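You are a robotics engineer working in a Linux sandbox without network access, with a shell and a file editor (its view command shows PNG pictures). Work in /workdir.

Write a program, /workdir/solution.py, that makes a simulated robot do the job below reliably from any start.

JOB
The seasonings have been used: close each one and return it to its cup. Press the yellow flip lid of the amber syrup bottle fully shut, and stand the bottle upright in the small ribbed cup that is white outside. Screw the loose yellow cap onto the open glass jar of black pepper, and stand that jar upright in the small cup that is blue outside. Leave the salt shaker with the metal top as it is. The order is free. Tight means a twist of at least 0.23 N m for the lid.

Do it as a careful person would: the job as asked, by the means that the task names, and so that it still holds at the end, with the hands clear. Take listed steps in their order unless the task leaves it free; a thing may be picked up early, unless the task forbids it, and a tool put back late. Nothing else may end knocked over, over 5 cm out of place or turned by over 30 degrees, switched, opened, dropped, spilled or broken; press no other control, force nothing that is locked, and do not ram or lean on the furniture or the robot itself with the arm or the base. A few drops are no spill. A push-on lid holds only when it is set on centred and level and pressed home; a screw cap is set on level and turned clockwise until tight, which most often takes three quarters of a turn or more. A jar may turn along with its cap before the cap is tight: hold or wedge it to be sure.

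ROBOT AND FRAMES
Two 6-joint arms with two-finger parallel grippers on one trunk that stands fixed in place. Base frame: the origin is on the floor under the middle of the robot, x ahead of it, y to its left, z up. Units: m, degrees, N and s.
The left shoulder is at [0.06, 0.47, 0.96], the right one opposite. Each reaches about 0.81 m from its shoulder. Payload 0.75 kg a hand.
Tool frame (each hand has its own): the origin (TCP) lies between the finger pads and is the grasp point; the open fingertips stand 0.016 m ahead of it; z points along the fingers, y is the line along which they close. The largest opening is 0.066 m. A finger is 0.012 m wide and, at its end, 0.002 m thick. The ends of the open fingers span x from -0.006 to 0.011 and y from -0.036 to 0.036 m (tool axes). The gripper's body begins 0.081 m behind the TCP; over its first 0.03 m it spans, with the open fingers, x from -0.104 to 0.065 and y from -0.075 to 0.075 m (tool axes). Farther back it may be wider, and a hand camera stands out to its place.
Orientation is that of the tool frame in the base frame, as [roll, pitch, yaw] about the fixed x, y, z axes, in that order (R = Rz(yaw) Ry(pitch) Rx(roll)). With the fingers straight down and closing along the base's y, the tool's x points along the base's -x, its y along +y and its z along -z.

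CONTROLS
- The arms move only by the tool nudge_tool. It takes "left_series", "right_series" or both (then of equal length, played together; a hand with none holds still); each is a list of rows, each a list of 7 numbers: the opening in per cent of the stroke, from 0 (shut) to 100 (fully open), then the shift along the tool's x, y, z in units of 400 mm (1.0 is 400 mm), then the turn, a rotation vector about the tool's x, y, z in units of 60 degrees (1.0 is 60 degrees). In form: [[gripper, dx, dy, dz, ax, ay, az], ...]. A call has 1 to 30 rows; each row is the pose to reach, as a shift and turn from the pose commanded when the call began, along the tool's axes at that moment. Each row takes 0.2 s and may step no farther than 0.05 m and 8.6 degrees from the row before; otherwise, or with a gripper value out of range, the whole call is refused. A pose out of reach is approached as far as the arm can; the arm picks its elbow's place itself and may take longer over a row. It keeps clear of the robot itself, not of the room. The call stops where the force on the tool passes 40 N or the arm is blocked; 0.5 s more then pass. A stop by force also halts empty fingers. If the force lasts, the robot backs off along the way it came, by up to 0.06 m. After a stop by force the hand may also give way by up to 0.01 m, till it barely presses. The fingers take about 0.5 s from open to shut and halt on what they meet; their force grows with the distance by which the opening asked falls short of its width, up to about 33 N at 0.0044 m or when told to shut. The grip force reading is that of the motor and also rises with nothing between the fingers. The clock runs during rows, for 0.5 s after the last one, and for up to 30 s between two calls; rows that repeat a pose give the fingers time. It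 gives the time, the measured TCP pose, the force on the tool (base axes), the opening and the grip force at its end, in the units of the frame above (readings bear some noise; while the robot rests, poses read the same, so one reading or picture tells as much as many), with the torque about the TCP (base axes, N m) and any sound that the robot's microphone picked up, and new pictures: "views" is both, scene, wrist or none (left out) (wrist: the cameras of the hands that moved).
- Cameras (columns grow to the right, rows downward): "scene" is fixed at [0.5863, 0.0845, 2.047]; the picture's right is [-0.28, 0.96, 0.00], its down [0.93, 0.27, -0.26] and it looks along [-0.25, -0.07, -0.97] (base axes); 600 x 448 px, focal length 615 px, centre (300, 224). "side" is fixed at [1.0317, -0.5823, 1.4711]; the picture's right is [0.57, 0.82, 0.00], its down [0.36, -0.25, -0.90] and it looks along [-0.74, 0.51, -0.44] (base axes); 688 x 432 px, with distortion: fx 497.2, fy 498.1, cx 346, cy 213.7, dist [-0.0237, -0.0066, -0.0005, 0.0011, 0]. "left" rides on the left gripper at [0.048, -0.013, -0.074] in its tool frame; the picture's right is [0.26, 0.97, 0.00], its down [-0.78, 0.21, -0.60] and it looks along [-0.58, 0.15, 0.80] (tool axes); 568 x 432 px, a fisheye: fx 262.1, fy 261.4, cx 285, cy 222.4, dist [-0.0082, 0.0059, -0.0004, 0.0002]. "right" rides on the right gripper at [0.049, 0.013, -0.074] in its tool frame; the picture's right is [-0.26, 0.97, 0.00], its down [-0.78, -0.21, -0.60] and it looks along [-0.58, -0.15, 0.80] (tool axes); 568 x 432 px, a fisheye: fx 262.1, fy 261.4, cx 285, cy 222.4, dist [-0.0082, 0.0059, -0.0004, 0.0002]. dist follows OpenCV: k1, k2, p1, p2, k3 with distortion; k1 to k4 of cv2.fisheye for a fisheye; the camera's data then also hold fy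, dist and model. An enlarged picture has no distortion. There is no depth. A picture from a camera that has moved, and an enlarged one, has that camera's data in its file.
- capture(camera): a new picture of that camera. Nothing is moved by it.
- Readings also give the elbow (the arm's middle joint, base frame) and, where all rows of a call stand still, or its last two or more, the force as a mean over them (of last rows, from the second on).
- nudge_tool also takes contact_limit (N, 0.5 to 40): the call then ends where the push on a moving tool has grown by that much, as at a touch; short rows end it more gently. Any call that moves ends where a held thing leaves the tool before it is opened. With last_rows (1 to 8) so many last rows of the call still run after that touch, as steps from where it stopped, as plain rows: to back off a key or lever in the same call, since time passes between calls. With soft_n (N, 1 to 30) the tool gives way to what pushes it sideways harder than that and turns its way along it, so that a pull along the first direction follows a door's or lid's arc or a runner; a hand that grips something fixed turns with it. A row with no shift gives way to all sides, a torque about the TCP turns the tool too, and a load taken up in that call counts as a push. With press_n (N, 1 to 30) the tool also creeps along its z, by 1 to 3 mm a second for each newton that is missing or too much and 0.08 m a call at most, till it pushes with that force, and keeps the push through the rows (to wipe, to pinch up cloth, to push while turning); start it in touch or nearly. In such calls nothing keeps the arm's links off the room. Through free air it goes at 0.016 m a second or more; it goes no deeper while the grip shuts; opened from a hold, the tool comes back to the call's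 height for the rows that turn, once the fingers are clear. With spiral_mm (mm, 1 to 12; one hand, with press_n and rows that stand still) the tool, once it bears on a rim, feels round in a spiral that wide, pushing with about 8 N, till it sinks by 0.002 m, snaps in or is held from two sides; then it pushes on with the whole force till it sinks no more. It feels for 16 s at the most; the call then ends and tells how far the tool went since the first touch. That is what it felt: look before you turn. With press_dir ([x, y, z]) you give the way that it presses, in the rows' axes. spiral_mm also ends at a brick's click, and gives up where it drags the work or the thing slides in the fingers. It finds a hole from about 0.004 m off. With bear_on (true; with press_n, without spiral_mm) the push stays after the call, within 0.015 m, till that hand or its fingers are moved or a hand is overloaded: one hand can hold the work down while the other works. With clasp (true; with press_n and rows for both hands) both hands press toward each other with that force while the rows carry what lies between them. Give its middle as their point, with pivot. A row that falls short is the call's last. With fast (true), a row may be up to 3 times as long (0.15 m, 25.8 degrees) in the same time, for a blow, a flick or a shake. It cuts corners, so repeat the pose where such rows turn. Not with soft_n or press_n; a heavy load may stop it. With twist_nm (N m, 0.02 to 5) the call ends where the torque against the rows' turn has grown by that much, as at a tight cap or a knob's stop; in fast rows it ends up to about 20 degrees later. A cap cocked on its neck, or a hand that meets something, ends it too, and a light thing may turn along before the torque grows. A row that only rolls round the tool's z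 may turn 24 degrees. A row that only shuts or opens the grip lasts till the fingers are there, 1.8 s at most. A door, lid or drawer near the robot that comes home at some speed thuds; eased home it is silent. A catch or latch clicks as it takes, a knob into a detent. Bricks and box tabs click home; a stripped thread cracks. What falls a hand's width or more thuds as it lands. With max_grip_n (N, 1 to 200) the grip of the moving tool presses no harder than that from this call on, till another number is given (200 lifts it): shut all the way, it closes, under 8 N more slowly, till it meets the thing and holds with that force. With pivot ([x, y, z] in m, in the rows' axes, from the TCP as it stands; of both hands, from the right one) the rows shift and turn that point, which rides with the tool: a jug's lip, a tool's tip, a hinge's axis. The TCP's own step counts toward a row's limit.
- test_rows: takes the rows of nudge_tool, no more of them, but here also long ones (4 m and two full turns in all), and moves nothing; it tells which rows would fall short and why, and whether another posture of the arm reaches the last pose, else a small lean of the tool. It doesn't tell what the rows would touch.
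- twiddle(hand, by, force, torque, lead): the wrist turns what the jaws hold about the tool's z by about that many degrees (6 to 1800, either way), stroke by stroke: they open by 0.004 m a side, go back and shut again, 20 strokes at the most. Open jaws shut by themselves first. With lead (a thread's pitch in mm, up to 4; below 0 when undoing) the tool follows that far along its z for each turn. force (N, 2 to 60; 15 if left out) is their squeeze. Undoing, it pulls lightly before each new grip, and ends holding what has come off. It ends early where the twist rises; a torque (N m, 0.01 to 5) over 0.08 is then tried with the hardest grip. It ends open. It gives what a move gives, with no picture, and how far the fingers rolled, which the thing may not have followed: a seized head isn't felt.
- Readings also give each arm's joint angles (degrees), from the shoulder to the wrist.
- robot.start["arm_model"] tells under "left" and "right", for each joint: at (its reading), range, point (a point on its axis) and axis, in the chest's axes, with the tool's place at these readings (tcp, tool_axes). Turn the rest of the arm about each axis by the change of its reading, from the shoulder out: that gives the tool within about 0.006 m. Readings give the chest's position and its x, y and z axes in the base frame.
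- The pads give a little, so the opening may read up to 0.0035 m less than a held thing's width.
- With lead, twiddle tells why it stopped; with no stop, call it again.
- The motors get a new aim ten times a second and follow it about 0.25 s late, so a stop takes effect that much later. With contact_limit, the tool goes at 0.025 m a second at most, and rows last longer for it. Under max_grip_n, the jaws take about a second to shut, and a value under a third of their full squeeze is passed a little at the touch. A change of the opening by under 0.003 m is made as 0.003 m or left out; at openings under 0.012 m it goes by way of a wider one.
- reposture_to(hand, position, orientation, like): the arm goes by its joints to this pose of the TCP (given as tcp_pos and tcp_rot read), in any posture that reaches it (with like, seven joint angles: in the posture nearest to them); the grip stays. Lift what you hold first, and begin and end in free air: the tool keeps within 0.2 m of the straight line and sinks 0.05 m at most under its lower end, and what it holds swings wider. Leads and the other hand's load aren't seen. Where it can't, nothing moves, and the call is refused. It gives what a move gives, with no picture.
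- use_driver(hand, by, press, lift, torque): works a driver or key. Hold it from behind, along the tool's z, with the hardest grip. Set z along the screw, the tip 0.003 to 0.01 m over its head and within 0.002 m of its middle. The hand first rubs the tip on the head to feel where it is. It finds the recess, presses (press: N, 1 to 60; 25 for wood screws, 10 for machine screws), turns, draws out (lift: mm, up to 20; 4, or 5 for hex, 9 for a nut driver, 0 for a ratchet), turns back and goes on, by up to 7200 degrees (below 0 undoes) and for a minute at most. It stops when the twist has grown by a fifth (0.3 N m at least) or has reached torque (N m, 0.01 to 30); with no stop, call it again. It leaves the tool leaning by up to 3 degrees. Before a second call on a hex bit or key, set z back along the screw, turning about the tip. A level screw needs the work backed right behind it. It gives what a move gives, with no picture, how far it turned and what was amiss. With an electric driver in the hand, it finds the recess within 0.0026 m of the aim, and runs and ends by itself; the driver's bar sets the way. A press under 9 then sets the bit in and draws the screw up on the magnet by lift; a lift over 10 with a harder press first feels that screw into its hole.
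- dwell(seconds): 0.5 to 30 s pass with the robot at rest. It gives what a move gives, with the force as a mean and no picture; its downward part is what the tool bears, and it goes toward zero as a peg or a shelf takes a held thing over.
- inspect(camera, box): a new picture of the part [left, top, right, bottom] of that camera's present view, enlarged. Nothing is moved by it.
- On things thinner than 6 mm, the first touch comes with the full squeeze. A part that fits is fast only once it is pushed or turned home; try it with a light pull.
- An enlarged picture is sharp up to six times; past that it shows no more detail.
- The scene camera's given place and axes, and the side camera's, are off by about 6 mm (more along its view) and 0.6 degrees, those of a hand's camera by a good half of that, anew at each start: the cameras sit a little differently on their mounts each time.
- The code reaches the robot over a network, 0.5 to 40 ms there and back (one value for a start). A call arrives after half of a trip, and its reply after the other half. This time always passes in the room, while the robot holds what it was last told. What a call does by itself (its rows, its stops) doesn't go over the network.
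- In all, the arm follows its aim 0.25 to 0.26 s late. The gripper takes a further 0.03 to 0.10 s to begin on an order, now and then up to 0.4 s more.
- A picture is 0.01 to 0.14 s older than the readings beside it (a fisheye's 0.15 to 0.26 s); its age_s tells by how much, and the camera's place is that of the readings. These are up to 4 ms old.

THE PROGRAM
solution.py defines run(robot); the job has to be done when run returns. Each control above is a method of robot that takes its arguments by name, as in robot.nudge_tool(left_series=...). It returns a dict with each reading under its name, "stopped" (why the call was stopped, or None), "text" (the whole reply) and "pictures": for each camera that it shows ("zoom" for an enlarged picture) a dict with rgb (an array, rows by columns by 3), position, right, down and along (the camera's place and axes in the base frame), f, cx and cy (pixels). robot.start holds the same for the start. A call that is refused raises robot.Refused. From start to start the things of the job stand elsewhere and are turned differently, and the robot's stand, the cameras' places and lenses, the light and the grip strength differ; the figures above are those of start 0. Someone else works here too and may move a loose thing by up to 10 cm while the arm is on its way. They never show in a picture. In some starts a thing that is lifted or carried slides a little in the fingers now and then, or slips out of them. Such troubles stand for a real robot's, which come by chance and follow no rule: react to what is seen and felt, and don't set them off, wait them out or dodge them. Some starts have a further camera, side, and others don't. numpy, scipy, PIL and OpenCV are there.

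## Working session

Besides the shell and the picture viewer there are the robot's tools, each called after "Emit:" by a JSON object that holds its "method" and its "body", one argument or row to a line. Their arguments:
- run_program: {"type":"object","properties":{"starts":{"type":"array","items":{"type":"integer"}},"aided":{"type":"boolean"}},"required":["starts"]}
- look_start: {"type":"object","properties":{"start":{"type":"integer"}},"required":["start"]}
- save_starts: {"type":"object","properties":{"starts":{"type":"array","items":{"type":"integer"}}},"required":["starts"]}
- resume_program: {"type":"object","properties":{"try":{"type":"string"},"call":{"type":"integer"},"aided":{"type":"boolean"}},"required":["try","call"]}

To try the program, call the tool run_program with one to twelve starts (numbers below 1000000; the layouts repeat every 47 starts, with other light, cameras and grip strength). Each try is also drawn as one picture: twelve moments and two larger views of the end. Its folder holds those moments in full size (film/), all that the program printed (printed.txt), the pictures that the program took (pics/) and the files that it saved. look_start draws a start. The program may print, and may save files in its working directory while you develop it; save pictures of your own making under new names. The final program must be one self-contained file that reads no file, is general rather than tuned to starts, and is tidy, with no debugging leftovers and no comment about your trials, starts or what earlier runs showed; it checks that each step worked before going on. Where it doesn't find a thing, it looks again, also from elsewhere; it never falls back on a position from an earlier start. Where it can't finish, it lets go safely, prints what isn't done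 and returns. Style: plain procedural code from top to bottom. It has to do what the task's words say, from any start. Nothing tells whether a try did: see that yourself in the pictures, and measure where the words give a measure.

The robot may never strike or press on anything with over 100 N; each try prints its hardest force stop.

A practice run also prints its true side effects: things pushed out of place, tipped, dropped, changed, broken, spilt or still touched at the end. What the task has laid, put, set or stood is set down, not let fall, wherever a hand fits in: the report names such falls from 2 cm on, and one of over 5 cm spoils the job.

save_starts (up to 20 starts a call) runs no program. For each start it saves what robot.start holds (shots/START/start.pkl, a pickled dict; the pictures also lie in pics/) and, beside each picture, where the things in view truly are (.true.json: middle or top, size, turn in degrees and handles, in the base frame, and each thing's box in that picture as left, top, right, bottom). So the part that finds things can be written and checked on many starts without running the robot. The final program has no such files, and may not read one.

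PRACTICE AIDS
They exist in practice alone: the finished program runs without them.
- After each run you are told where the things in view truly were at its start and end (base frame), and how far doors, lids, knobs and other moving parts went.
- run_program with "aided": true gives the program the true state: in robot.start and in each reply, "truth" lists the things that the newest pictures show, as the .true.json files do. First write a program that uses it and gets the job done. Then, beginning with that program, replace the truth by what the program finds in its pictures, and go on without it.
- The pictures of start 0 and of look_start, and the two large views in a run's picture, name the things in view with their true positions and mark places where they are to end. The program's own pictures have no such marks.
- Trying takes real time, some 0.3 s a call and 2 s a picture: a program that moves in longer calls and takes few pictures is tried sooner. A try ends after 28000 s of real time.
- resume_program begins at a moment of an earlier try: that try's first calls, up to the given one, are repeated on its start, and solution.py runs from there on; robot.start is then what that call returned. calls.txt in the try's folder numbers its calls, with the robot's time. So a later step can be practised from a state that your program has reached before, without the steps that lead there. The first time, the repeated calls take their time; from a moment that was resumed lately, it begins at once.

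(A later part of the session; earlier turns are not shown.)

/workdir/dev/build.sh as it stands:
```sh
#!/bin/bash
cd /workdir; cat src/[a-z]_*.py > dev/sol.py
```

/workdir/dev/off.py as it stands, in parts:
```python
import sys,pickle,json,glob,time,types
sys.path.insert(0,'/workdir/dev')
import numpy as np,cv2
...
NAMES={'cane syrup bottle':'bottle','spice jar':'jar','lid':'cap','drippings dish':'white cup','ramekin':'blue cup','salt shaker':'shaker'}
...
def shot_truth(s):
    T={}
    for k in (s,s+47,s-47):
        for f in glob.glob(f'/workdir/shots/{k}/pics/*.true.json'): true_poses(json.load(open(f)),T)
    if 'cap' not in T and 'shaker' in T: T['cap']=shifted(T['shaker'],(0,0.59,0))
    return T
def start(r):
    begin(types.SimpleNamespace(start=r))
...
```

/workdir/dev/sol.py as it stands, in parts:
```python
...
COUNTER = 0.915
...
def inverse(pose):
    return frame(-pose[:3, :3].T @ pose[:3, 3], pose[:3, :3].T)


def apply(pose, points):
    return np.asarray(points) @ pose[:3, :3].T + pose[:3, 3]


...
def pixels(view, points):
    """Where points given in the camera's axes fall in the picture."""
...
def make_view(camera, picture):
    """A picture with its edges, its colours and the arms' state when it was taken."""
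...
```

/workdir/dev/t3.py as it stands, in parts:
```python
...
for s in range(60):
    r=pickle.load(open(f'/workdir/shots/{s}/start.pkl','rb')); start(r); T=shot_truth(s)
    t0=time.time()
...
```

View /workdir/start0/pics/000_scene.png

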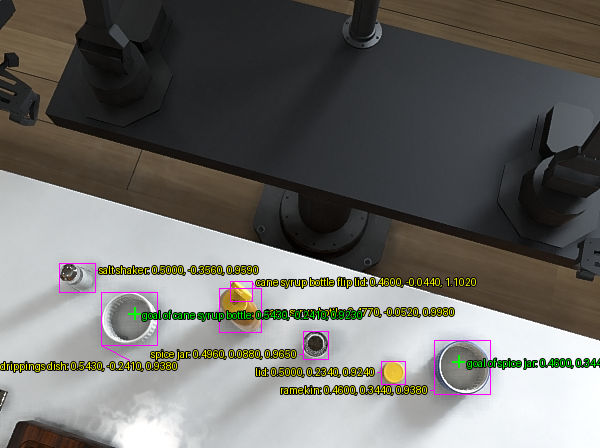

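```bash
cd /workdir; ls runs/010_start0 runs/010_start0/film runs/010_start0/pics; cat runs/010_start0/log.txt | cut -c1-260; cat dev/summ.py; python dev/summ.py
```

```text
runs/010_start0:
calls.txt
cp_above.pkl
cp_down.pkl
cp_lid.pkl
film
film.png
log.pkl
log.txt
o_021_right.jpg
o_026_right.jpg
o_043_right.jpg
pics
printed.txt
solution.py

runs/010_start0/film:
00_0s.png
01_9s.png
02_17s.png
03_22s.png
04_30s.png
05_38s.png
06_38s.png
07_46s.png
08_52s.png
09_59s.png
10_66s.png
11_69s.png

runs/010_start0/pics:
028_right.json
028_right.png
033_right.json
033_right.png
038_right.json
038_right.png
040_right.json
040_right.png
043_right.json
043_right.png
045_right.json
045_right.png
047_right.json
047_right.png
050_right.json
050_right.png
053_right.json
053_right.png
[19] right [ 0.5  0.5 -0.8]
[19] off 0.005776850321922036
[20] nudge r 25  (451.6 -41.0 1158.7) F (-14 -17 -13) Mz 0.03 w66.0  
[21] LOOK 21 right right 0.83/1.0 bottle 0.90/0.5 lid 0.77/1.0 blue cup 0.83/1.0 cap 0.96/1.0 jar 0.64/1.0 | err  bo(5.6 1.1) ca(5.5 3.3) bl(5.1 4.0) wh(5.9 0.1) ja(5.4 2.6) sh(4.5 0.3) 0.2s
[22] nudge r 2  (452.7 -40.9 1159.7) F (-10 -14 -10) Mz 0.06 w0.0  
[23] nudge r 3  (449.3 -38.1 1137.6) F (18 19 12) Mz -0.03 w0.0  
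[24] nudge r 3  (446.0 -40.4 1142.0) F (4 5 -3) Mz -0.03 w0.0  
[25] nudge r 2  (447.1 -41.8 1146.9) F (13 16 8) Mz -0.06 w0.0  
[26] LOOK 26 right right 0.87/1.0 bottle 0.89/0.6 lid 0.72/1.0 blue cup 0.78/1.0 cap 0.93/1.0 jar 0.62/1.0 | err  bo(5.6 1.0) ca(5.5 3.2) bl(5.1 3.9) wh(5.9 0.1) ja(5.4 2.5) sh(4.5 0.2) 0.2s
[26] CHECKPOINT above
[27] nudge r 4  (448.1 -42.3 1127.5) F (17 18 10) Mz 0.03 w0.0  
[28] nudge r 2  (447.1 -41.3 1126.7) F (3 4 7) Mz 0.01 w0.0  
[28] miss 0.00130853217433198
[29] nudge r 8  (464.2 -49.3 1128.7) F (-15 -14 -11) Mz -0.05 w0.0  
[29] goal [ 464.6  -49.3 1127.5]
[31] nudge r 6  (477.1 -54.0 1120.5) F (0 1 6) Mz -0.1 w0.0  
[31] goal [ 477.1  -55.3 1121.8]
[33] nudge r 5  (482.9 -58.5 1110.2) F (2 3 7) Mz -0.03 w0.0  heard: click
[33] goal [ 484.   -58.5 1113. ]
[34] CHECKPOINT down
[35] nudge r 9 {'press_n': 6, 'press_dir': [0.64, -0.0, 0.77]} (485.5 -58.6 1107.9) F (10 10 15) Mz -0.01 w0.0  
[37] nudge r 9 {'press_n': 12, 'press_dir': [0.64, -0.0, 0.77]} (484.6 -59.5 1107.7) F (9 10 21) Mz -0.04 w0.0  
[39] nudge r 9 {'press_n': 20, 'press_dir': [0.64, -0.0, 0.77]} (484.7 -60.4 1107.4) F (11 10 30) Mz 0.03 w0.0  
[41] nudge r 7  (487.3 -59.4 1108.7) F (-17 -16 -11) Mz -0.04 w0.0  
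[42] nudge r 2  (487.1 -59.3 1107.8) F (-18 -16 -12) Mz -0.05 w66.0  
[43] LOOK 43 right right 0.83/1.0 bottle 0.87/0.6 lid 0.67/0.9 blue cup 0.66/0.3 cap 0.97/1.0 jar 0.61/1.0 | err  bo(4.2 0.4) ca(5.4 3.3) bl(5.0 4.0) wh(5.8 0.1) ja(5.4 2.6) sh(4.5 0.3) 0.2s
[43] lid -2.090101355074098
[43] CHECKPOINT lid
import pickle,json,glob,numpy as np
for s in range(60):
    st=pickle.load(open(f'shots/{s}/start.pkl','rb'))
    T={}
    for f in glob.glob(f'shots/{s}/pics/*.true.json'):
        for t in json.load(open(f))['things']:
            if 'top' in t: continue
            T[t['name']]=t
    p=st['pictures']
    def c(n):
        if n not in T: return 'NONE'
        return '(%.3f %.3f %.3f)'%tuple(T[n]['centre'])
    b=T['cane syrup bottle']; l=T.get('cane syrup bottle flip lid',{})
    print(s,'B',c('cane syrup bottle'),b['yaw'],b['size'],'L',l.get('now'),'J',c('spice jar'),'C',c('lid'),'W',c('drippings dish'),'R',c('ramekin'),'S',c('salt shaker'), 'side' in p, [n for n in T if n not in ('cane syrup bottle','cane syrup bottle flip lid','spice jar','lid','drippings dish','ramekin','salt shaker')])
for s in range(60):
    st=pickle.load(open(f'shots/{s}/start.pkl','rb'))
    p=st['pictures']
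    print(s,p['scene']['position'],p['scene']['along'],p['scene']['f'],p['scene']['rgb'].shape, p['side']['position'] if 'side' in p else None, st['left_tcp_pos'],st['chest position'],p['left']['f'],p['left']['rgb'].shape)
0 B (0.477 -0.052 0.998) 65.0 [0.072, 0.046, 0.166] L 80.0 J (0.496 0.088 0.965) C (0.500 0.234 0.924) W (0.543 -0.241 0.938) R (0.460 0.344 0.938) S (0.500 -0.356 0.959) True []
1 B (0.447 -0.140 0.998) 73.0 [0.072, 0.046, 0.166] L 80.0 J (0.437 0.008 0.965) C NONE W (0.475 -0.356 0.938) R (0.521 0.182 0.938) S (0.450 -0.506 0.959) True []
2 B (0.491 -0.098 0.998) -22.0 [0.072, 0.046, 0.166] L 80.0 J (0.427 0.115 0.965) C (0.500 0.200 0.924) W (0.400 -0.264 0.938) R (0.395 0.252 0.938) S (0.500 -0.390 0.959) True []
3 B (0.535 0.013 0.998) -33.0 [0.072, 0.046, 0.166] L 80.0 J (0.403 0.040 0.965) C NONE W (0.458 -0.223 0.938) R (0.430 0.333 0.938) S (0.571 -0.400 0.959) True []
4 B (0.384 -0.143 0.998) -169.0 [0.072, 0.046, 0.166] L 80.0 J (0.466 -0.052 0.965) C NONE W (0.500 -0.186 0.938) R (0.442 0.173 0.938) S (0.500 -0.522 0.959) True []
5 B (0.465 -0.103 0.998) 107.0 [0.072, 0.046, 0.166] L 80.0 J (0.463 0.041 0.965) C (0.534 0.240 0.924) W (0.505 -0.226 0.938) R (0.584 0.379 0.938) S (0.534 -0.350 0.959) True []
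6 B (0.524 0.064 0.998) 10.0 [0.072, 0.046, 0.166] L 80.0 J (0.440 0.156 0.965) C (0.500 0.232 0.924) W (0.539 -0.187 0.938) R (0.381 0.287 0.938) S (0.500 -0.358 0.959) True []
7 B (0.526 -0.028 0.998) 159.0 [0.072, 0.046, 0.166] L 80.0 J (0.381 -0.023 0.965) C (0.387 0.190 0.924) W (0.487 -0.217 0.938) R (0.359 0.348 0.938) S (0.387 -0.400 0.959) True []
8 B (0.520 -0.065 0.998) -48.0 [0.072, 0.046, 0.166] L 80.0 J (0.471 0.027 0.965) C (0.450 0.177 0.924) W (0.476 -0.224 0.938) R (0.410 0.287 0.938) S (0.450 -0.413 0.959) True []
9 B (0.504 -0.036 0.998) 63.0 [0.072, 0.046, 0.166] L 80.0 J (0.336 0.195 0.965) C (0.450 0.303 0.924) W (0.384 -0.019 0.938) R NONE S (0.450 -0.287 0.959) True ['soap spout collar', 'soap pump', 'disposer button']
10 B (0.418 0.151 0.998) -150.0 [0.072, 0.046, 0.166] L 80.0 J (0.534 0.195 0.965) C (0.450 0.322 0.924) W (0.343 -0.098 0.938) R (0.410 0.432 0.938) S (0.450 -0.268 0.959) True []
11 B (0.597 -0.158 0.998) 163.0 [0.072, 0.046, 0.166] L 80.0 J (0.386 0.025 0.965) C NONE W (0.566 -0.310 0.938) R NONE S (0.500 -0.523 0.959) True []
12 B (0.515 0.038 0.998) -153.0 [0.072, 0.046, 0.166] L 80.0 J (0.623 0.179 0.965) C (0.550 0.251 0.924) W (0.499 -0.253 0.938) R (0.468 0.227 0.938) S (0.550 -0.339 0.959) True []
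13 B (0.610 -0.233 0.998) 78.0 [0.072, 0.046, 0.166] L 80.0 J (0.366 0.019 0.965) C NONE W (0.446 -0.223 0.938) R (0.460 0.226 0.938) S (0.500 -0.474 0.959) True []
14 B (0.434 -0.068 0.998) -17.0 [0.072, 0.046, 0.166] L 80.0 J (0.398 0.050 0.965) C (0.366 0.190 0.924) W (0.465 -0.248 0.938) R (0.377 0.318 0.938) S (0.366 -0.400 0.959) True []
15 B (0.507 -0.229 0.998) -150.0 [0.072, 0.046, 0.166] L 80.0 J (0.500 -0.119 0.965) C NONE W (0.381 -0.247 0.938) R (0.434 0.164 0.938) S (0.500 -0.534 0.959) True []
16 B (0.613 -0.176 0.998) 65.0 [0.072, 0.046, 0.166] L 80.0 J (0.491 -0.068 0.965) C NONE W (0.453 -0.383 0.938) R (0.508 0.311 0.938) S (0.500 -0.507 0.959) True []
17 B (0.541 -0.260 0.998) -2.0 [0.072, 0.046, 0.166] L 80.0 J (0.448 -0.077 0.965) C NONE W (0.474 -0.352 0.938) R (0.396 0.238 0.938) S (0.450 -0.547 0.959) True []
18 B (0.387 -0.120 0.998) 175.0 [0.072, 0.046, 0.166] L 80.0 J (0.484 0.089 0.965) C (0.450 0.157 0.924) W (0.402 -0.290 0.938) R (0.459 0.317 0.938) S (0.450 -0.433 0.959) True []
19 B (0.409 0.080 0.998) 20.0 [0.072, 0.046, 0.166] L 80.0 J (0.351 0.168 0.965) C (0.450 0.198 0.924) W (0.416 -0.280 0.938) R (0.388 0.349 0.938) S (0.450 -0.392 0.959) True ['disposer button']
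20 B (0.565 -0.230 0.998) 7.0 [0.072, 0.046, 0.166] L 80.0 J (0.322 0.032 0.965) C NONE W (0.518 -0.354 0.938) R (0.519 0.308 0.938) S (0.450 -0.480 0.959) True []
21 B (0.414 -0.062 0.998) -36.0 [0.072, 0.046, 0.166] L 80.0 J (0.367 0.025 0.965) C (0.450 0.142 0.924) W (0.547 -0.295 0.938) R (0.508 0.341 0.938) S (0.450 -0.448 0.959) True []
22 B (0.506 0.006 0.998) 19.0 [0.072, 0.046, 0.166] L 80.0 J (0.407 -0.037 0.965) C (0.500 0.185 0.924) W (0.576 -0.256 0.938) R (0.462 0.385 0.938) S (0.500 -0.405 0.959) True []
23 B (0.551 -0.073 0.998) 63.0 [0.072, 0.046, 0.166] L 80.0 J (0.379 0.130 0.965) C (0.450 0.154 0.924) W (0.437 -0.287 0.938) R (0.553 0.247 0.938) S (0.450 -0.436 0.959) True []
24 B (0.483 -0.041 0.998) 12.0 [0.072, 0.046, 0.166] L 80.0 J (0.494 0.033 0.965) C NONE W NONE R (0.435 0.381 0.938) S (0.611 -0.350 0.959) True []
25 B (0.542 -0.231 0.998) -144.0 [0.072, 0.046, 0.166] L 80.0 J (0.422 -0.040 0.965) C NONE W (0.420 -0.396 0.938) R (0.528 0.219 0.938) S NONE True []
26 B (0.523 -0.039 0.998) -157.0 [0.072, 0.046, 0.166] L 80.0 J (0.397 0.108 0.965) C (0.407 0.190 0.924) W (0.376 -0.175 0.938) R (0.470 0.290 0.938) S (0.407 -0.400 0.959) True []
27 B (0.490 -0.146 0.998) -133.0 [0.072, 0.046, 0.166] L 80.0 J (0.454 -0.061 0.965) C NONE W (0.347 -0.390 0.938) R (0.410 0.312 0.938) S (0.450 -0.481 0.959) True []
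28 B (0.476 -0.092 0.998) -19.0 [0.072, 0.046, 0.166] L 80.0 J (0.332 0.080 0.965) C (0.485 0.190 0.924) W (0.380 -0.329 0.938) R (0.381 0.198 0.938) S (0.485 -0.400 0.959) True []
29 B (0.492 -0.090 0.998) -122.0 [0.072, 0.046, 0.166] L 80.0 J (0.409 0.128 0.965) C (0.500 0.189 0.924) W (0.526 -0.218 0.938) R (0.567 0.356 0.938) S (0.500 -0.401 0.959) True []
30 B (0.590 0.086 0.998) -55.0 [0.072, 0.046, 0.166] L 80.0 J (0.407 0.280 0.965) C (0.500 0.277 0.924) W (0.384 -0.166 0.938) R (0.460 0.387 0.938) S (0.500 -0.313 0.959) True []
31 B (0.521 0.003 0.998) -92.0 [0.072, 0.046, 0.166] L 80.0 J (0.310 0.277 0.965) C (0.450 0.386 0.924) W (0.415 -0.102 0.938) R (0.410 0.496 0.938) S (0.450 -0.204 0.959) True []
32 B (0.415 -0.058 0.998) 160.0 [0.072, 0.046, 0.166] L 80.0 J (0.467 0.081 0.965) C (0.391 0.190 0.924) W (0.387 -0.269 0.938) R (0.412 0.317 0.938) S (0.391 -0.400 0.959) True []
33 B (0.339 -0.008 0.998) 105.0 [0.072, 0.046, 0.166] L 80.0 J (0.484 0.091 0.965) C (0.450 0.204 0.924) W (0.345 -0.193 0.938) R (0.452 0.287 0.938) S (0.450 -0.386 0.959) True ['disposer button']
34 B (0.541 -0.219 0.998) 63.0 [0.072, 0.046, 0.166] L 80.0 J (0.428 -0.070 0.965) C NONE W (0.354 -0.197 0.938) R (0.409 0.286 0.938) S (0.502 -0.450 0.959) True []
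35 B (0.603 0.030 0.998) 29.0 [0.072, 0.046, 0.166] L 80.0 J (0.410 0.164 0.965) C (0.500 0.257 0.924) W (0.498 -0.217 0.938) R (0.402 0.354 0.938) S (0.500 -0.333 0.959) True []
36 B (0.419 -0.050 0.998) 83.0 [0.072, 0.046, 0.166] L 80.0 J (0.419 0.291 0.965) C (0.500 0.324 0.924) W (0.389 -0.170 0.938) R (0.460 0.434 0.938) S (0.500 -0.266 0.959) True []
37 B (0.468 -0.073 0.998) 53.0 [0.072, 0.046, 0.166] L 80.0 J (0.451 0.068 0.965) C (0.450 0.205 0.924) W (0.516 -0.207 0.938) R (0.380 0.391 0.938) S (0.450 -0.385 0.959) True ['disposer button']
38 B (0.397 -0.034 0.998) 72.0 [0.072, 0.046, 0.166] L 80.0 J (0.398 0.138 0.965) C (0.519 0.190 0.924) W (0.365 -0.238 0.938) R (0.491 0.328 0.938) S (0.519 -0.400 0.959) True []
39 B (0.449 -0.093 0.998) 133.0 [0.072, 0.046, 0.166] L 80.0 J (0.454 0.005 0.965) C (0.550 0.198 0.924) W (0.597 -0.247 0.938) R (0.438 0.363 0.938) S (0.550 -0.392 0.959) True []
40 B (0.582 -0.046 0.998) -98.0 [0.072, 0.046, 0.166] L 80.0 J (0.417 0.092 0.965) C (0.500 0.245 0.924) W (0.378 -0.117 0.938) R (0.460 0.355 0.938) S (0.500 -0.345 0.959) True []
41 B (0.554 0.071 0.998) -73.0 [0.072, 0.046, 0.166] L 80.0 J (0.469 0.125 0.965) C (0.450 0.294 0.924) W (0.338 -0.216 0.938) R (0.360 0.336 0.938) S (0.450 -0.296 0.959) True []
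42 B (0.458 -0.048 0.998) -49.0 [0.072, 0.046, 0.166] L 80.0 J (0.594 0.085 0.965) C NONE W (0.393 -0.192 0.938) R (0.434 0.231 0.938) S (0.500 -0.457 0.959) True []
43 B (0.571 -0.042 0.998) 9.0 [0.072, 0.046, 0.166] L 80.0 J (0.340 0.238 0.965) C (0.450 0.278 0.924) W (0.365 -0.170 0.938) R (0.336 0.341 0.938) S (0.450 -0.312 0.959) True []
44 B (0.580 0.007 0.998) 113.0 [0.072, 0.046, 0.166] L 80.0 J (0.586 0.168 0.965) C (0.587 0.240 0.924) W (0.466 -0.262 0.938) R (0.632 0.363 0.938) S (0.587 -0.350 0.959) True []
45 B (0.474 -0.033 0.998) -102.0 [0.072, 0.046, 0.166] L 80.0 J (0.476 0.100 0.965) C (0.450 0.232 0.924) W (0.549 -0.194 0.938) R (0.333 0.337 0.938) S (0.450 -0.358 0.959) True []
46 B (0.549 -0.008 0.998) -160.0 [0.072, 0.046, 0.166] L 80.0 J (0.350 0.134 0.965) C (0.497 0.190 0.924) W (0.503 -0.201 0.938) R (0.402 0.256 0.938) S (0.497 -0.400 0.959) True []
47 B (0.477 -0.052 0.998) 65.0 [0.072, 0.046, 0.166] L 80.0 J (0.496 0.088 0.965) C (0.500 0.234 0.924) W (0.543 -0.241 0.938) R (0.460 0.344 0.938) S (0.500 -0.356 0.959) True []
48 B (0.447 -0.140 0.998) 73.0 [0.072, 0.046, 0.166] L 80.0 J (0.437 0.008 0.965) C NONE W (0.475 -0.356 0.938) R (0.521 0.182 0.938) S (0.450 -0.506 0.959) True []
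49 B (0.491 -0.098 0.998) -22.0 [0.072, 0.046, 0.166] L 80.0 J (0.427 0.115 0.965) C (0.500 0.200 0.924) W (0.400 -0.264 0.938) R (0.395 0.252 0.938) S (0.500 -0.390 0.959) True []
50 B (0.535 0.013 0.998) -33.0 [0.072, 0.046, 0.166] L 80.0 J (0.403 0.040 0.965) C NONE W (0.458 -0.223 0.938) R (0.430 0.333 0.938) S (0.571 -0.400 0.959) True []
51 B (0.384 -0.143 0.998) -169.0 [0.072, 0.046, 0.166] L 80.0 J (0.466 -0.052 0.965) C NONE W (0.500 -0.186 0.938) R (0.442 0.173 0.938) S (0.500 -0.522 0.959) True []
52 B (0.465 -0.103 0.998) 107.0 [0.072, 0.046, 0.166] L 80.0 J (0.463 0.041 0.965) C (0.534 0.240 0.924) W (0.505 -0.226 0.938) R (0.584 0.379 0.938) S (0.534 -0.350 0.959) True []
53 B (0.524 0.064 0.998) 10.0 [0.072, 0.046, 0.166] L 80.0 J (0.440 0.156 0.965) C (0.500 0.232 0.924) W (0.539 -0.187 0.938) R (0.381 0.287 0.938) S (0.500 -0.358 0.959) True []
54 B (0.526 -0.028 0.998) 159.0 [0.072, 0.046, 0.166] L 80.0 J (0.381 -0.023 0.965) C (0.387 0.190 0.924) W (0.487 -0.217 0.938) R (0.359 0.348 0.938) S (0.387 -0.400 0.959) True []
55 B (0.520 -0.065 0.998) -48.0 [0.072, 0.046, 0.166] L 80.0 J (0.471 0.027 0.965) C (0.450 0.177 0.924) W (0.476 -0.224 0.938) R (0.410 0.287 0.938) S (0.450 -0.413 0.959) True []
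56 B (0.504 -0.036 0.998) 63.0 [0.072, 0.046, 0.166] L 80.0 J (0.336 0.195 0.965) C (0.450 0.303 0.924) W NONE R (0.543 0.458 0.938) S (0.450 -0.287 0.959) True ['soap spout collar', 'soap pump', 'disposer button']
57 B (0.418 0.151 0.998) -150.0 [0.072, 0.046, 0.166] L 80.0 J (0.534 0.195 0.965) C (0.450 0.322 0.924) W (0.343 -0.098 0.938) R (0.410 0.432 0.938) S (0.450 -0.268 0.959) True []
58 B (0.597 -0.158 0.998) 163.0 [0.072, 0.046, 0.166] L 80.0 J (0.386 0.025 0.965) C NONE W (0.566 -0.310 0.938) R NONE S (0.500 -0.523 0.959) True []
59 B (0.515 0.038 0.998) -153.0 [0.072, 0.046, 0.166] L 80.0 J (0.623 0.179 0.965) C (0.550 0.251 0.924) W (0.499 -0.253 0.938) R (0.468 0.227 0.938) S (0.550 -0.339 0.959) True []
0 [0.5863 0.0845 2.047 ] [-0.2492 -0.0733 -0.9657] 615.4 (448, 600, 3) [ 1.0317 -0.5823  1.4711] [0.3002, 0.4699, 1.1581] [0.0, -0.0, 0.96] 262.1 (432, 568, 3)
1 [0.6465 0.0682 2.0255] [-0.3217 -0.0501 -0.9455] 483.6 (448, 600, 3) [-0.0582  0.8024  1.2846] [0.3004, 0.4698, 1.1583] [0.0001, -0.0, 0.9599] 262.1 (432, 568, 3)
2 [ 0.2843 -0.088   2.0583] [-0.0044  0.0822 -0.9966] 566.1 (448, 600, 3) [-0.2496 -0.6128  1.4922] [0.3003, 0.4705, 1.1581] [-0.0001, 0.0, 0.9601] 262.1 (432, 568, 3)
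3 [-0.1119  0.0043  1.5276] [ 0.8589  0.0392 -0.5106] 240.9 (448, 600, 3) [ 0.6857 -0.8048  1.4592] [0.3008, 0.4704, 1.1579] [0.0, -0.0, 0.9599] 262.1 (432, 568, 3)
4 [ 0.2645 -0.1384  2.0495] [ 0.0959  0.1469 -0.9845] 615.4 (448, 600, 3) [0.7546 0.7296 1.5123] [0.3006, 0.4698, 1.1582] [0.0001, -0.0, 0.9603] 262.1 (432, 568, 3)
5 [ 0.2919 -0.1361  2.0626] [ 0.1505  0.204  -0.9673] 465.6 (448, 600, 3) [-0.0078 -0.7893  1.4   ] [0.3005, 0.4699, 1.1581] [-0.0001, 0.0001, 0.9599] 262.1 (432, 568, 3)
6 [0.4586 0.0698 2.0581] [-0.1011 -0.0483 -0.9937] 615.4 (448, 600, 3) [0.5052 0.8538 1.4527] [0.3004, 0.4695, 1.1581] [0.0002, 0.0001, 0.9601] 262.1 (432, 568, 3)
7 [ 0.3933 -0.265   2.0232] [-0.0513  0.318  -0.9467] 510.0 (448, 600, 3) [-0.365   0.8442  1.778 ] [0.3004, 0.47, 1.158] [0.0001, 0.0, 0.96] 262.1 (432, 568, 3)
8 [ 0.5702 -0.2351  2.0093] [-0.2823  0.1821 -0.9419] 550.9 (448, 600, 3) [ 0.5863 -1.1772  1.5616] [0.3003, 0.4704, 1.1583] [-0.0001, 0.0001, 0.9599] 262.1 (432, 568, 3)
9 [ 0.2898 -0.0336  2.1471] [ 0.104   0.1852 -0.9772] 513.4 (448, 600, 3) [ 0.7989 -0.786   1.534 ] [0.2732, 0.2262, 1.2282] [0.0, 0.0, 0.9599] 262.1 (432, 568, 3)
10 [0.4011 0.0908 2.1036] [-0.0812  0.0258 -0.9964] 610.3 (448, 600, 3) [0.2945 0.9416 1.3243] [0.2711, 0.319, 1.2307] [0.0001, -0.0001, 0.9599] 262.1 (432, 568, 3)
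11 [ 0.4613 -0.1013  2.0617] [-0.039   0.0806 -0.996 ] 459.6 (448, 600, 3) [ 1.3045 -1.3321  1.5762] [0.3007, 0.4705, 1.1582] [-0.0, 0.0001, 0.96] 262.1 (432, 568, 3)
12 [0.7412 0.0159 2.029 ] [-0.3274 -0.0087 -0.9448] 495.6 (448, 600, 3) [-0.039   0.7729  1.3602] [0.3002, 0.4703, 1.1577] [-0.0, -0.0, 0.96] 262.1 (432, 568, 3)
13 [ 0.6224 -0.0824  2.0331] [-0.2294  0.0365 -0.9727] 460.8 (448, 600, 3) [ 1.1944 -0.4079  1.2864] [0.3003, 0.4696, 1.1583] [0.0001, 0.0, 0.96] 262.1 (432, 568, 3)
14 [-0.1182  0.0032  1.5112] [ 0.7558  0.0269 -0.6543] 249.6 (448, 600, 3) [1.3594 0.6878 1.3429] [0.3006, 0.4702, 1.1575] [-0.0001, -0.0, 0.9601] 262.1 (432, 568, 3)
15 [0.0302 0.0779 2.0046] [ 0.3749  0.0079 -0.927 ] 557.9 (448, 600, 3) [0.7587 0.802  1.3019] [0.3007, 0.4704, 1.1583] [-0.0, 0.0001, 0.96] 262.1 (432, 568, 3)
16 [ 0.7713 -0.0089  2.0135] [-0.3599  0.0045 -0.933 ] 496.0 (448, 600, 3) [ 1.5799 -0.3549  1.5825] [0.3002, 0.4699, 1.1579] [-0.0002, 0.0, 0.96] 262.1 (432, 568, 3)
17 [0.2374 0.0245 2.0553] [ 0.1316 -0.0658 -0.9891] 456.8 (448, 600, 3) [ 0.4769 -1.1915  1.5711] [0.3001, 0.4702, 1.1579] [0.0001, -0.0, 0.96] 262.1 (432, 568, 3)
18 [ 0.3653 -0.0584  2.0597] [-0.0549  0.0708 -0.996 ] 506.0 (448, 600, 3) [1.041  0.5419 1.3252] [0.3001, 0.4696, 1.1583] [0.0001, -0.0001, 0.96] 262.1 (432, 568, 3)
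19 [0.6329 0.0414 1.9923] [-0.3767 -0.0356 -0.9257] 463.1 (448, 600, 3) [0.7478 1.5596 1.5042] [0.3002, 0.4698, 1.1581] [-0.0002, -0.0, 0.96] 262.1 (432, 568, 3)
20 [0.2152 0.1064 2.0765] [ 0.2021 -0.109  -0.9733] 495.4 (448, 600, 3) [-0.3149 -1.5233  1.5009] [0.3002, 0.4706, 1.1578] [-0.0001, -0.0001, 0.9601] 262.1 (432, 568, 3)
21 [ 0.6347 -0.1828  2.0055] [-0.261   0.1378 -0.9554] 495.4 (448, 600, 3) [ 0.4856 -0.8557  1.4657] [0.3003, 0.4695, 1.1585] [0.0, 0.0001, 0.96] 262.1 (432, 568, 3)
22 [0.3363 0.1923 2.052 ] [ 0.0303 -0.1467 -0.9887] 422.4 (448, 600, 3) [ 0.982  -1.0326  1.5938] [0.2999, 0.4699, 1.1584] [-0.0002, 0.0001, 0.96] 262.1 (432, 568, 3)
23 [ 0.273  -0.082   2.0587] [ 0.1157  0.0547 -0.9918] 536.8 (448, 600, 3) [ 0.8604 -1.1497  1.34  ] [0.3003, 0.4699, 1.1576] [-0.0001, -0.0001, 0.9601] 262.1 (432, 568, 3)
24 [ 0.1484 -0.005   2.038 ] [ 0.252   0.1066 -0.9618] 615.4 (448, 600, 3) [ 1.1669 -0.972   1.4919] [0.3004, 0.4698, 1.1579] [0.0001, -0.0001, 0.9599] 262.1 (432, 568, 3)
25 [0.261  0.2654 2.0603] [ 0.1169 -0.3209 -0.9399] 485.6 (448, 600, 3) [0.6635 1.2608 1.4379] [0.3004, 0.4696, 1.158] [-0.0002, -0.0001, 0.9602] 262.1 (432, 568, 3)
26 [0.3622 0.3472 1.9956] [-0.004  -0.3121 -0.9501] 578.5 (448, 600, 3) [0.4304 1.2488 1.3377] [0.3002, 0.4706, 1.1582] [0.0001, 0.0001, 0.96] 262.1 (432, 568, 3)
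27 [-1.0000e-03  1.0750e-01  2.0189e+00] [ 0.3829 -0.1079 -0.9175] 486.9 (448, 600, 3) [0.5233 1.2269 1.4581] [0.3, 0.4702, 1.158] [0.0001, -0.0, 0.96] 262.1 (432, 568, 3)
28 [ 0.1994 -0.0727  2.0528] [ 0.1337  0.0127 -0.9909] 615.4 (448, 600, 3) [1.4349 0.5125 1.3562] [0.3005, 0.4703, 1.1578] [0.0001, 0.0001, 0.96] 262.1 (432, 568, 3)
29 [0.6102 0.0726 2.0398] [-0.2216 -0.0313 -0.9746] 462.2 (448, 600, 3) [-0.3009  1.4591  1.6063] [0.3003, 0.4698, 1.1576] [0.0, -0.0, 0.96] 262.1 (432, 568, 3)
30 [0.5171 0.032  2.0795] [-0.1382  0.0345 -0.9898] 609.9 (448, 600, 3) [ 0.5006 -0.8937  1.4991] [0.2591, 0.2419, 1.2303] [0.0001, 0.0002, 0.96] 262.1 (432, 568, 3)
31 [0.5314 0.2314 2.0924] [-0.2373 -0.0631 -0.9694] 615.4 (448, 600, 3) [-0.4397  0.5948  1.472 ] [0.3001, 0.2924, 1.2297] [-0.0001, 0.0002, 0.96] 262.1 (432, 568, 3)
32 [0.3872 0.2699 2.0182] [-0.1238 -0.2553 -0.9589] 484.8 (448, 600, 3) [0.9683 0.5465 1.4799] [0.3004, 0.4696, 1.1583] [0.0001, 0.0002, 0.9601] 262.1 (432, 568, 3)
33 [ 0.3657 -0.0295  2.0598] [-0.0935  0.0713 -0.9931] 615.4 (448, 600, 3) [1.178  0.1524 1.3282] [0.3006, 0.4702, 1.1573] [0.0, -0.0001, 0.96] 262.1 (432, 568, 3)
34 [ 0.3071 -0.0756  2.0594] [ 0.0647  0.0848 -0.9943] 547.6 (448, 600, 3) [1.5298 0.0736 1.5816] [0.3004, 0.4696, 1.158] [-0.0001, 0.0001, 0.96] 262.1 (432, 568, 3)
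35 [0.0893 0.0137 2.0175] [ 0.3262 -0.0578 -0.9435] 501.3 (448, 600, 3) [ 0.6039 -0.8902  1.2807] [0.3002, 0.4697, 1.1584] [0.0002, 0.0001, 0.9601] 262.1 (432, 568, 3)
36 [ 0.1374 -0.2843  2.0519] [ 0.1818  0.3618 -0.9144] 481.3 (448, 600, 3) [ 1.1309 -0.4852  1.359 ] [0.3006, 0.4701, 1.158] [0.0001, -0.0003, 0.9599] 262.1 (432, 568, 3)
37 [0.29   0.2936 2.0257] [ 0.0298 -0.2361 -0.9713] 476.4 (448, 600, 3) [ 1.1765 -0.2676  1.4522] [0.3002, 0.4698, 1.1577] [0.0, -0.0001, 0.9599] 262.1 (432, 568, 3)
38 [0.6798 0.0342 1.9932] [-0.391  -0.0286 -0.9199] 469.0 (448, 600, 3) [1.1744 0.2548 1.3789] [0.3006, 0.4695, 1.1583] [0.0001, 0.0, 0.9601] 262.1 (432, 568, 3)
39 [ 0.2433 -0.0067  2.0599] [ 0.1131  0.0486 -0.9924] 548.6 (448, 600, 3) [0.7407 0.8031 1.4754] [0.2999, 0.4698, 1.1581] [-0.0001, 0.0001, 0.9601] 262.1 (432, 568, 3)
40 [0.53   0.0589 2.0518] [-0.2014 -0.085  -0.9758] 568.4 (448, 600, 3) [-0.1135 -0.6902  1.5174] [0.3004, 0.4701, 1.1576] [0.0, 0.0, 0.96] 262.1 (432, 568, 3)
41 [0.2685 0.2201 2.0364] [ 0.0513 -0.1837 -0.9816] 536.3 (448, 600, 3) [-0.3533  0.5816  1.3055] [0.3003, 0.4699, 1.1585] [0.0001, 0.0001, 0.96] 262.1 (432, 568, 3)
42 [0.4898 0.031  2.0616] [-0.1414 -0.0196 -0.9898] 615.4 (448, 600, 3) [ 0.4737 -0.8716  1.4332] [0.3003, 0.4702, 1.158] [0.0002, 0.0, 0.9599] 262.1 (432, 568, 3)
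43 [ 0.3045 -0.0673  2.0621] [ 0.0368  0.1016 -0.9941] 501.0 (448, 600, 3) [-0.3644  0.5583  1.2921] [0.3005, 0.4697, 1.1582] [-0.0001, -0.0001, 0.96] 262.1 (432, 568, 3)
44 [0.2742 0.2375 2.0381] [ 0.1889 -0.2141 -0.9584] 547.1 (448, 600, 3) [1.2468 0.2864 1.527 ] [0.3002, 0.4698, 1.1587] [-0.0, 0.0001, 0.9601] 262.1 (432, 568, 3)
45 [0.3596 0.0644 2.0598] [-3.800e-02  3.000e-04 -9.993e-01] 615.4 (448, 600, 3) [-0.0229  0.8087  1.3841] [0.3004, 0.4701, 1.1576] [0.0, -0.0001, 0.96] 262.1 (432, 568, 3)
46 [0.3242 0.2817 2.0179] [ 0.0287 -0.2835 -0.9586] 593.5 (448, 600, 3) [0.9622 1.0799 1.3707] [0.3004, 0.4701, 1.1582] [0.0001, -0.0, 0.96] 262.1 (432, 568, 3)
47 [ 0.4908 -0.0424  2.0653] [-0.1103  0.0852 -0.9902] 510.3 (448, 600, 3) [ 1.1866 -0.329   1.4847] [0.3001, 0.4699, 1.158] [0.0, 0.0, 0.9599] 262.1 (432, 568, 3)
48 [ 0.654  -0.1424  2.0139] [-0.2883  0.0894 -0.9534] 486.9 (448, 600, 3) [0.7768 0.8158 1.2997] [0.3006, 0.4697, 1.1585] [-0.0002, 0.0, 0.9601] 262.1 (432, 568, 3)
49 [0.2889 0.2058 2.039 ] [ 0.0192 -0.2332 -0.9722] 551.9 (448, 600, 3) [-0.0516 -0.6879  1.6114] [0.3003, 0.4704, 1.1582] [0.0, 0.0, 0.96] 262.1 (432, 568, 3)
50 [-0.1256  0.0079  1.4991] [ 0.6538  0.0633 -0.754 ] 253.2 (448, 600, 3) [ 0.4456 -1.6017  1.6149] [0.3005, 0.4705, 1.1581] [-0.0001, -0.0001, 0.9599] 262.1 (432, 568, 3)
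51 [0.6263 0.2166 1.989 ] [-0.3366 -0.2593 -0.9053] 615.3 (448, 600, 3) [0.6583 0.8364 1.34  ] [0.3002, 0.4698, 1.1582] [0.0, -0.0, 0.9601] 262.1 (432, 568, 3)
52 [ 0.2522 -0.1405  2.0557] [ 0.191   0.2067 -0.9596] 479.4 (448, 600, 3) [-0.2023 -0.5862  1.526 ] [0.3005, 0.4699, 1.1583] [0.0002, 0.0, 0.9599] 262.1 (432, 568, 3)
53 [0.1636 0.3104 1.9907] [ 0.2138 -0.3054 -0.9279] 531.6 (448, 600, 3) [-0.4926  1.3677  1.5872] [0.3003, 0.4696, 1.1581] [-0.0, -0.0002, 0.9601] 262.1 (432, 568, 3)
54 [0.5177 0.269  2.0056] [-0.2324 -0.2233 -0.9466] 600.5 (448, 600, 3) [-0.518   1.3969  1.4538] [0.3006, 0.4697, 1.1583] [0.0, 0.0001, 0.9601] 262.1 (432, 568, 3)
55 [0.5068 0.1371 2.0422] [-0.1985 -0.1245 -0.9722] 615.4 (448, 600, 3) [-0.0701 -0.7943  1.3102] [0.3, 0.4702, 1.1587] [-0.0001, 0.0, 0.9601] 262.1 (432, 568, 3)
56 [ 0.3777 -0.112   2.1406] [-0.0417  0.265  -0.9633] 615.4 (448, 600, 3) [ 1.232  -0.2976  1.4749] [0.3005, 0.4698, 1.1578] [0.0002, 0.0001, 0.96] 262.1 (432, 568, 3)
57 [ 0.6196 -0.0049  2.0674] [-0.2932  0.0145 -0.9559] 481.7 (448, 600, 3) [ 1.2604 -0.1947  1.3289] [0.2673, 0.3223, 1.2306] [0.0003, -0.0001, 0.96] 262.1 (432, 568, 3)
58 [0.3212 0.0142 2.0676] [ 0.1008 -0.0529 -0.9935] 535.5 (448, 600, 3) [ 0.8626 -1.5445  1.5808] [0.3006, 0.4705, 1.1582] [-0.0, -0.0001, 0.96] 262.1 (432, 568, 3)
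59 [0.5711 0.1069 2.0643] [-0.1611 -0.024  -0.9866] 564.6 (448, 600, 3) [0.3131 1.2531 1.3879] [0.3001, 0.4702, 1.1577] [-0.0002, -0.0, 0.96] 262.1 (432, 568, 3)
```

```bash
cd /workdir; python -c "
import cv2
im=cv2.imread('runs/010_start0/film/07_46s.png'); print(im.shape)
"; cat runs/010_start0/printed.txt | head; ls runs/004_start0/pics runs/005_start0/pics | head -60; ls *.png *.jpg dev/*.png dev/*.jpg 2>/dev/null | head -40
```

```text
(400, 640, 3)
runs/004_start0/pics:
000_left.json
000_left.png
000_right.json
000_right.png
000_scene.json
000_scene.png
000_side.json
000_side.png

runs/005_start0/pics:
000_left.json
000_left.png
000_right.json
000_right.png
000_scene.json
000_scene.png
000_side.json
000_side.png
001_scene.json
001_scene.png
002_zoom.json
002_zoom.png
003_zoom.json
003_zoom.png
004_zoom.json
004_zoom.png
005_zoom.json
005_zoom.png
006_zoom.json
006_zoom.png
007_zoom.json
007_zoom.png
008_zoom.json
008_zoom.png
010_left.json
010_left.png
012_left.json
012_left.png
012_scene.json
012_scene.png
013_zoom.json
013_zoom.png
015_left.json
015_left.png
016_left.json
016_left.png
020_right.json
020_right.png
021_right.json
021_right.png
023_right.json
023_right.png
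dev/a.png
dev/b.png
dev/f_37_left.png
dev/f_37_right.png
dev/f_t0_left.png
dev/f_t0_right.png
dev/f_t5_left.png
dev/f_t5_right.png
dev/m_scene0.png
dev/m_scene1.png
dev/m_side0.png
dev/m_side1.png
```

View /workdir/runs/010_start0/film/07_46s.png

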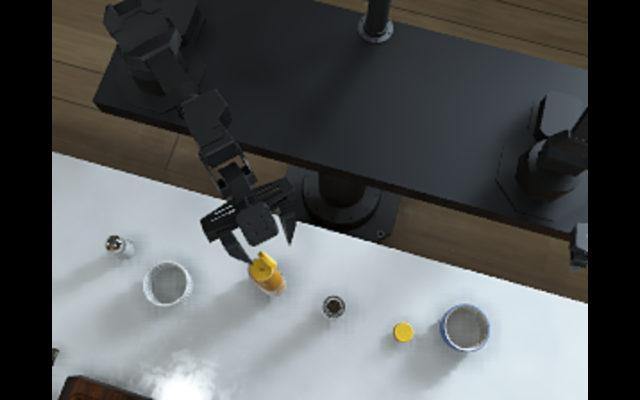

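```bash
cd /workdir; bash dev/build.sh; cat > dev/t11.py <<'E'
import sys; sys.path.insert(0,'/workdir/dev')
from off import *
import sol
tiles=[]; L={}
for s in range(47):
    st=pickle.load(open(f'/workdir/shots/{s}/start.pkl','rb')); start(st)
    v=make_view('scene',st['pictures']['scene'])
    X,Y=np.meshgrid(np.arange(0.2,0.76,0.004),np.arange(-0.6,0.6,0.004),indexing='ij')
    P=np.stack([X,Y,X*0+COUNTER],-1); uv=np.float32(pixels(v,apply(inverse(v['frame']),P)))
    im=cv2.remap(v['rgb'][:,:,::-1],uv[...,0],uv[...,1],cv2.INTER_LINEAR); w=cv2.remap(np.float32(v['white']),uv[...,0],uv[...,1],cv2.INTER_LINEAR)>0.5
    e=[]
    for j in range(100,200):
        c=np.convolve(w[:,j],np.ones(6),'valid'); k=np.flatnonzero(c==6)
        if len(k): e.append((Y[0,j],X[k[0],0]))
    e=np.array(e); edge=np.median(e[:,1]); T=shot_truth(s); L[s]=(edge,T)
    cv2.putText(im,'%d %.3f'%(s,edge),(2,12),0,0.45,(0,255,0),1); tiles.append(im)
    print(s,'%.3f'%edge,end='; ')
pickle.dump(L,open('/workdir/dev/layouts.pkl','wb'))
tiles.append(tiles[0]*0)
cv2.imwrite('/workdir/dev/a.png',np.vstack([np.hstack(tiles[i:i+6]) for i in range(0,48,6)]))
print([ (s,[n for n in NAMES.values() if n not in L[s][1]]) for s in L if len(L[s][1])<6])
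E
python dev/t11.py
```

```text
0 0.352; 1 0.284; 2 0.336; 3 0.256; 4 0.340; 5 0.284; 6 0.228; 7 0.288; 8 0.292; 9 0.276; 10 0.280; 11 0.332; 12 0.384; 13 0.324; 14 0.260; 15 0.340; 16 0.364; 17 0.296; 18 0.288; 19 0.300; 20 0.276; 21 0.284; 22 0.336; 23 0.272; 24 0.324; 25 0.332; 26 0.296; 27 0.280; 28 0.292; 29 0.344; 30 0.344; 31 0.296; 32 0.288; 33 0.288; 34 0.296; 35 0.340; 36 0.352; 37 0.308; 38 0.296; 39 0.376; 40 0.348; 41 0.288; 42 0.344; 43 0.292; 44 0.340; 45 0.304; 46 0.296; [(11, ['blue cup']), (24, ['white cup']), (25, ['cap', 'shaker'])]
```

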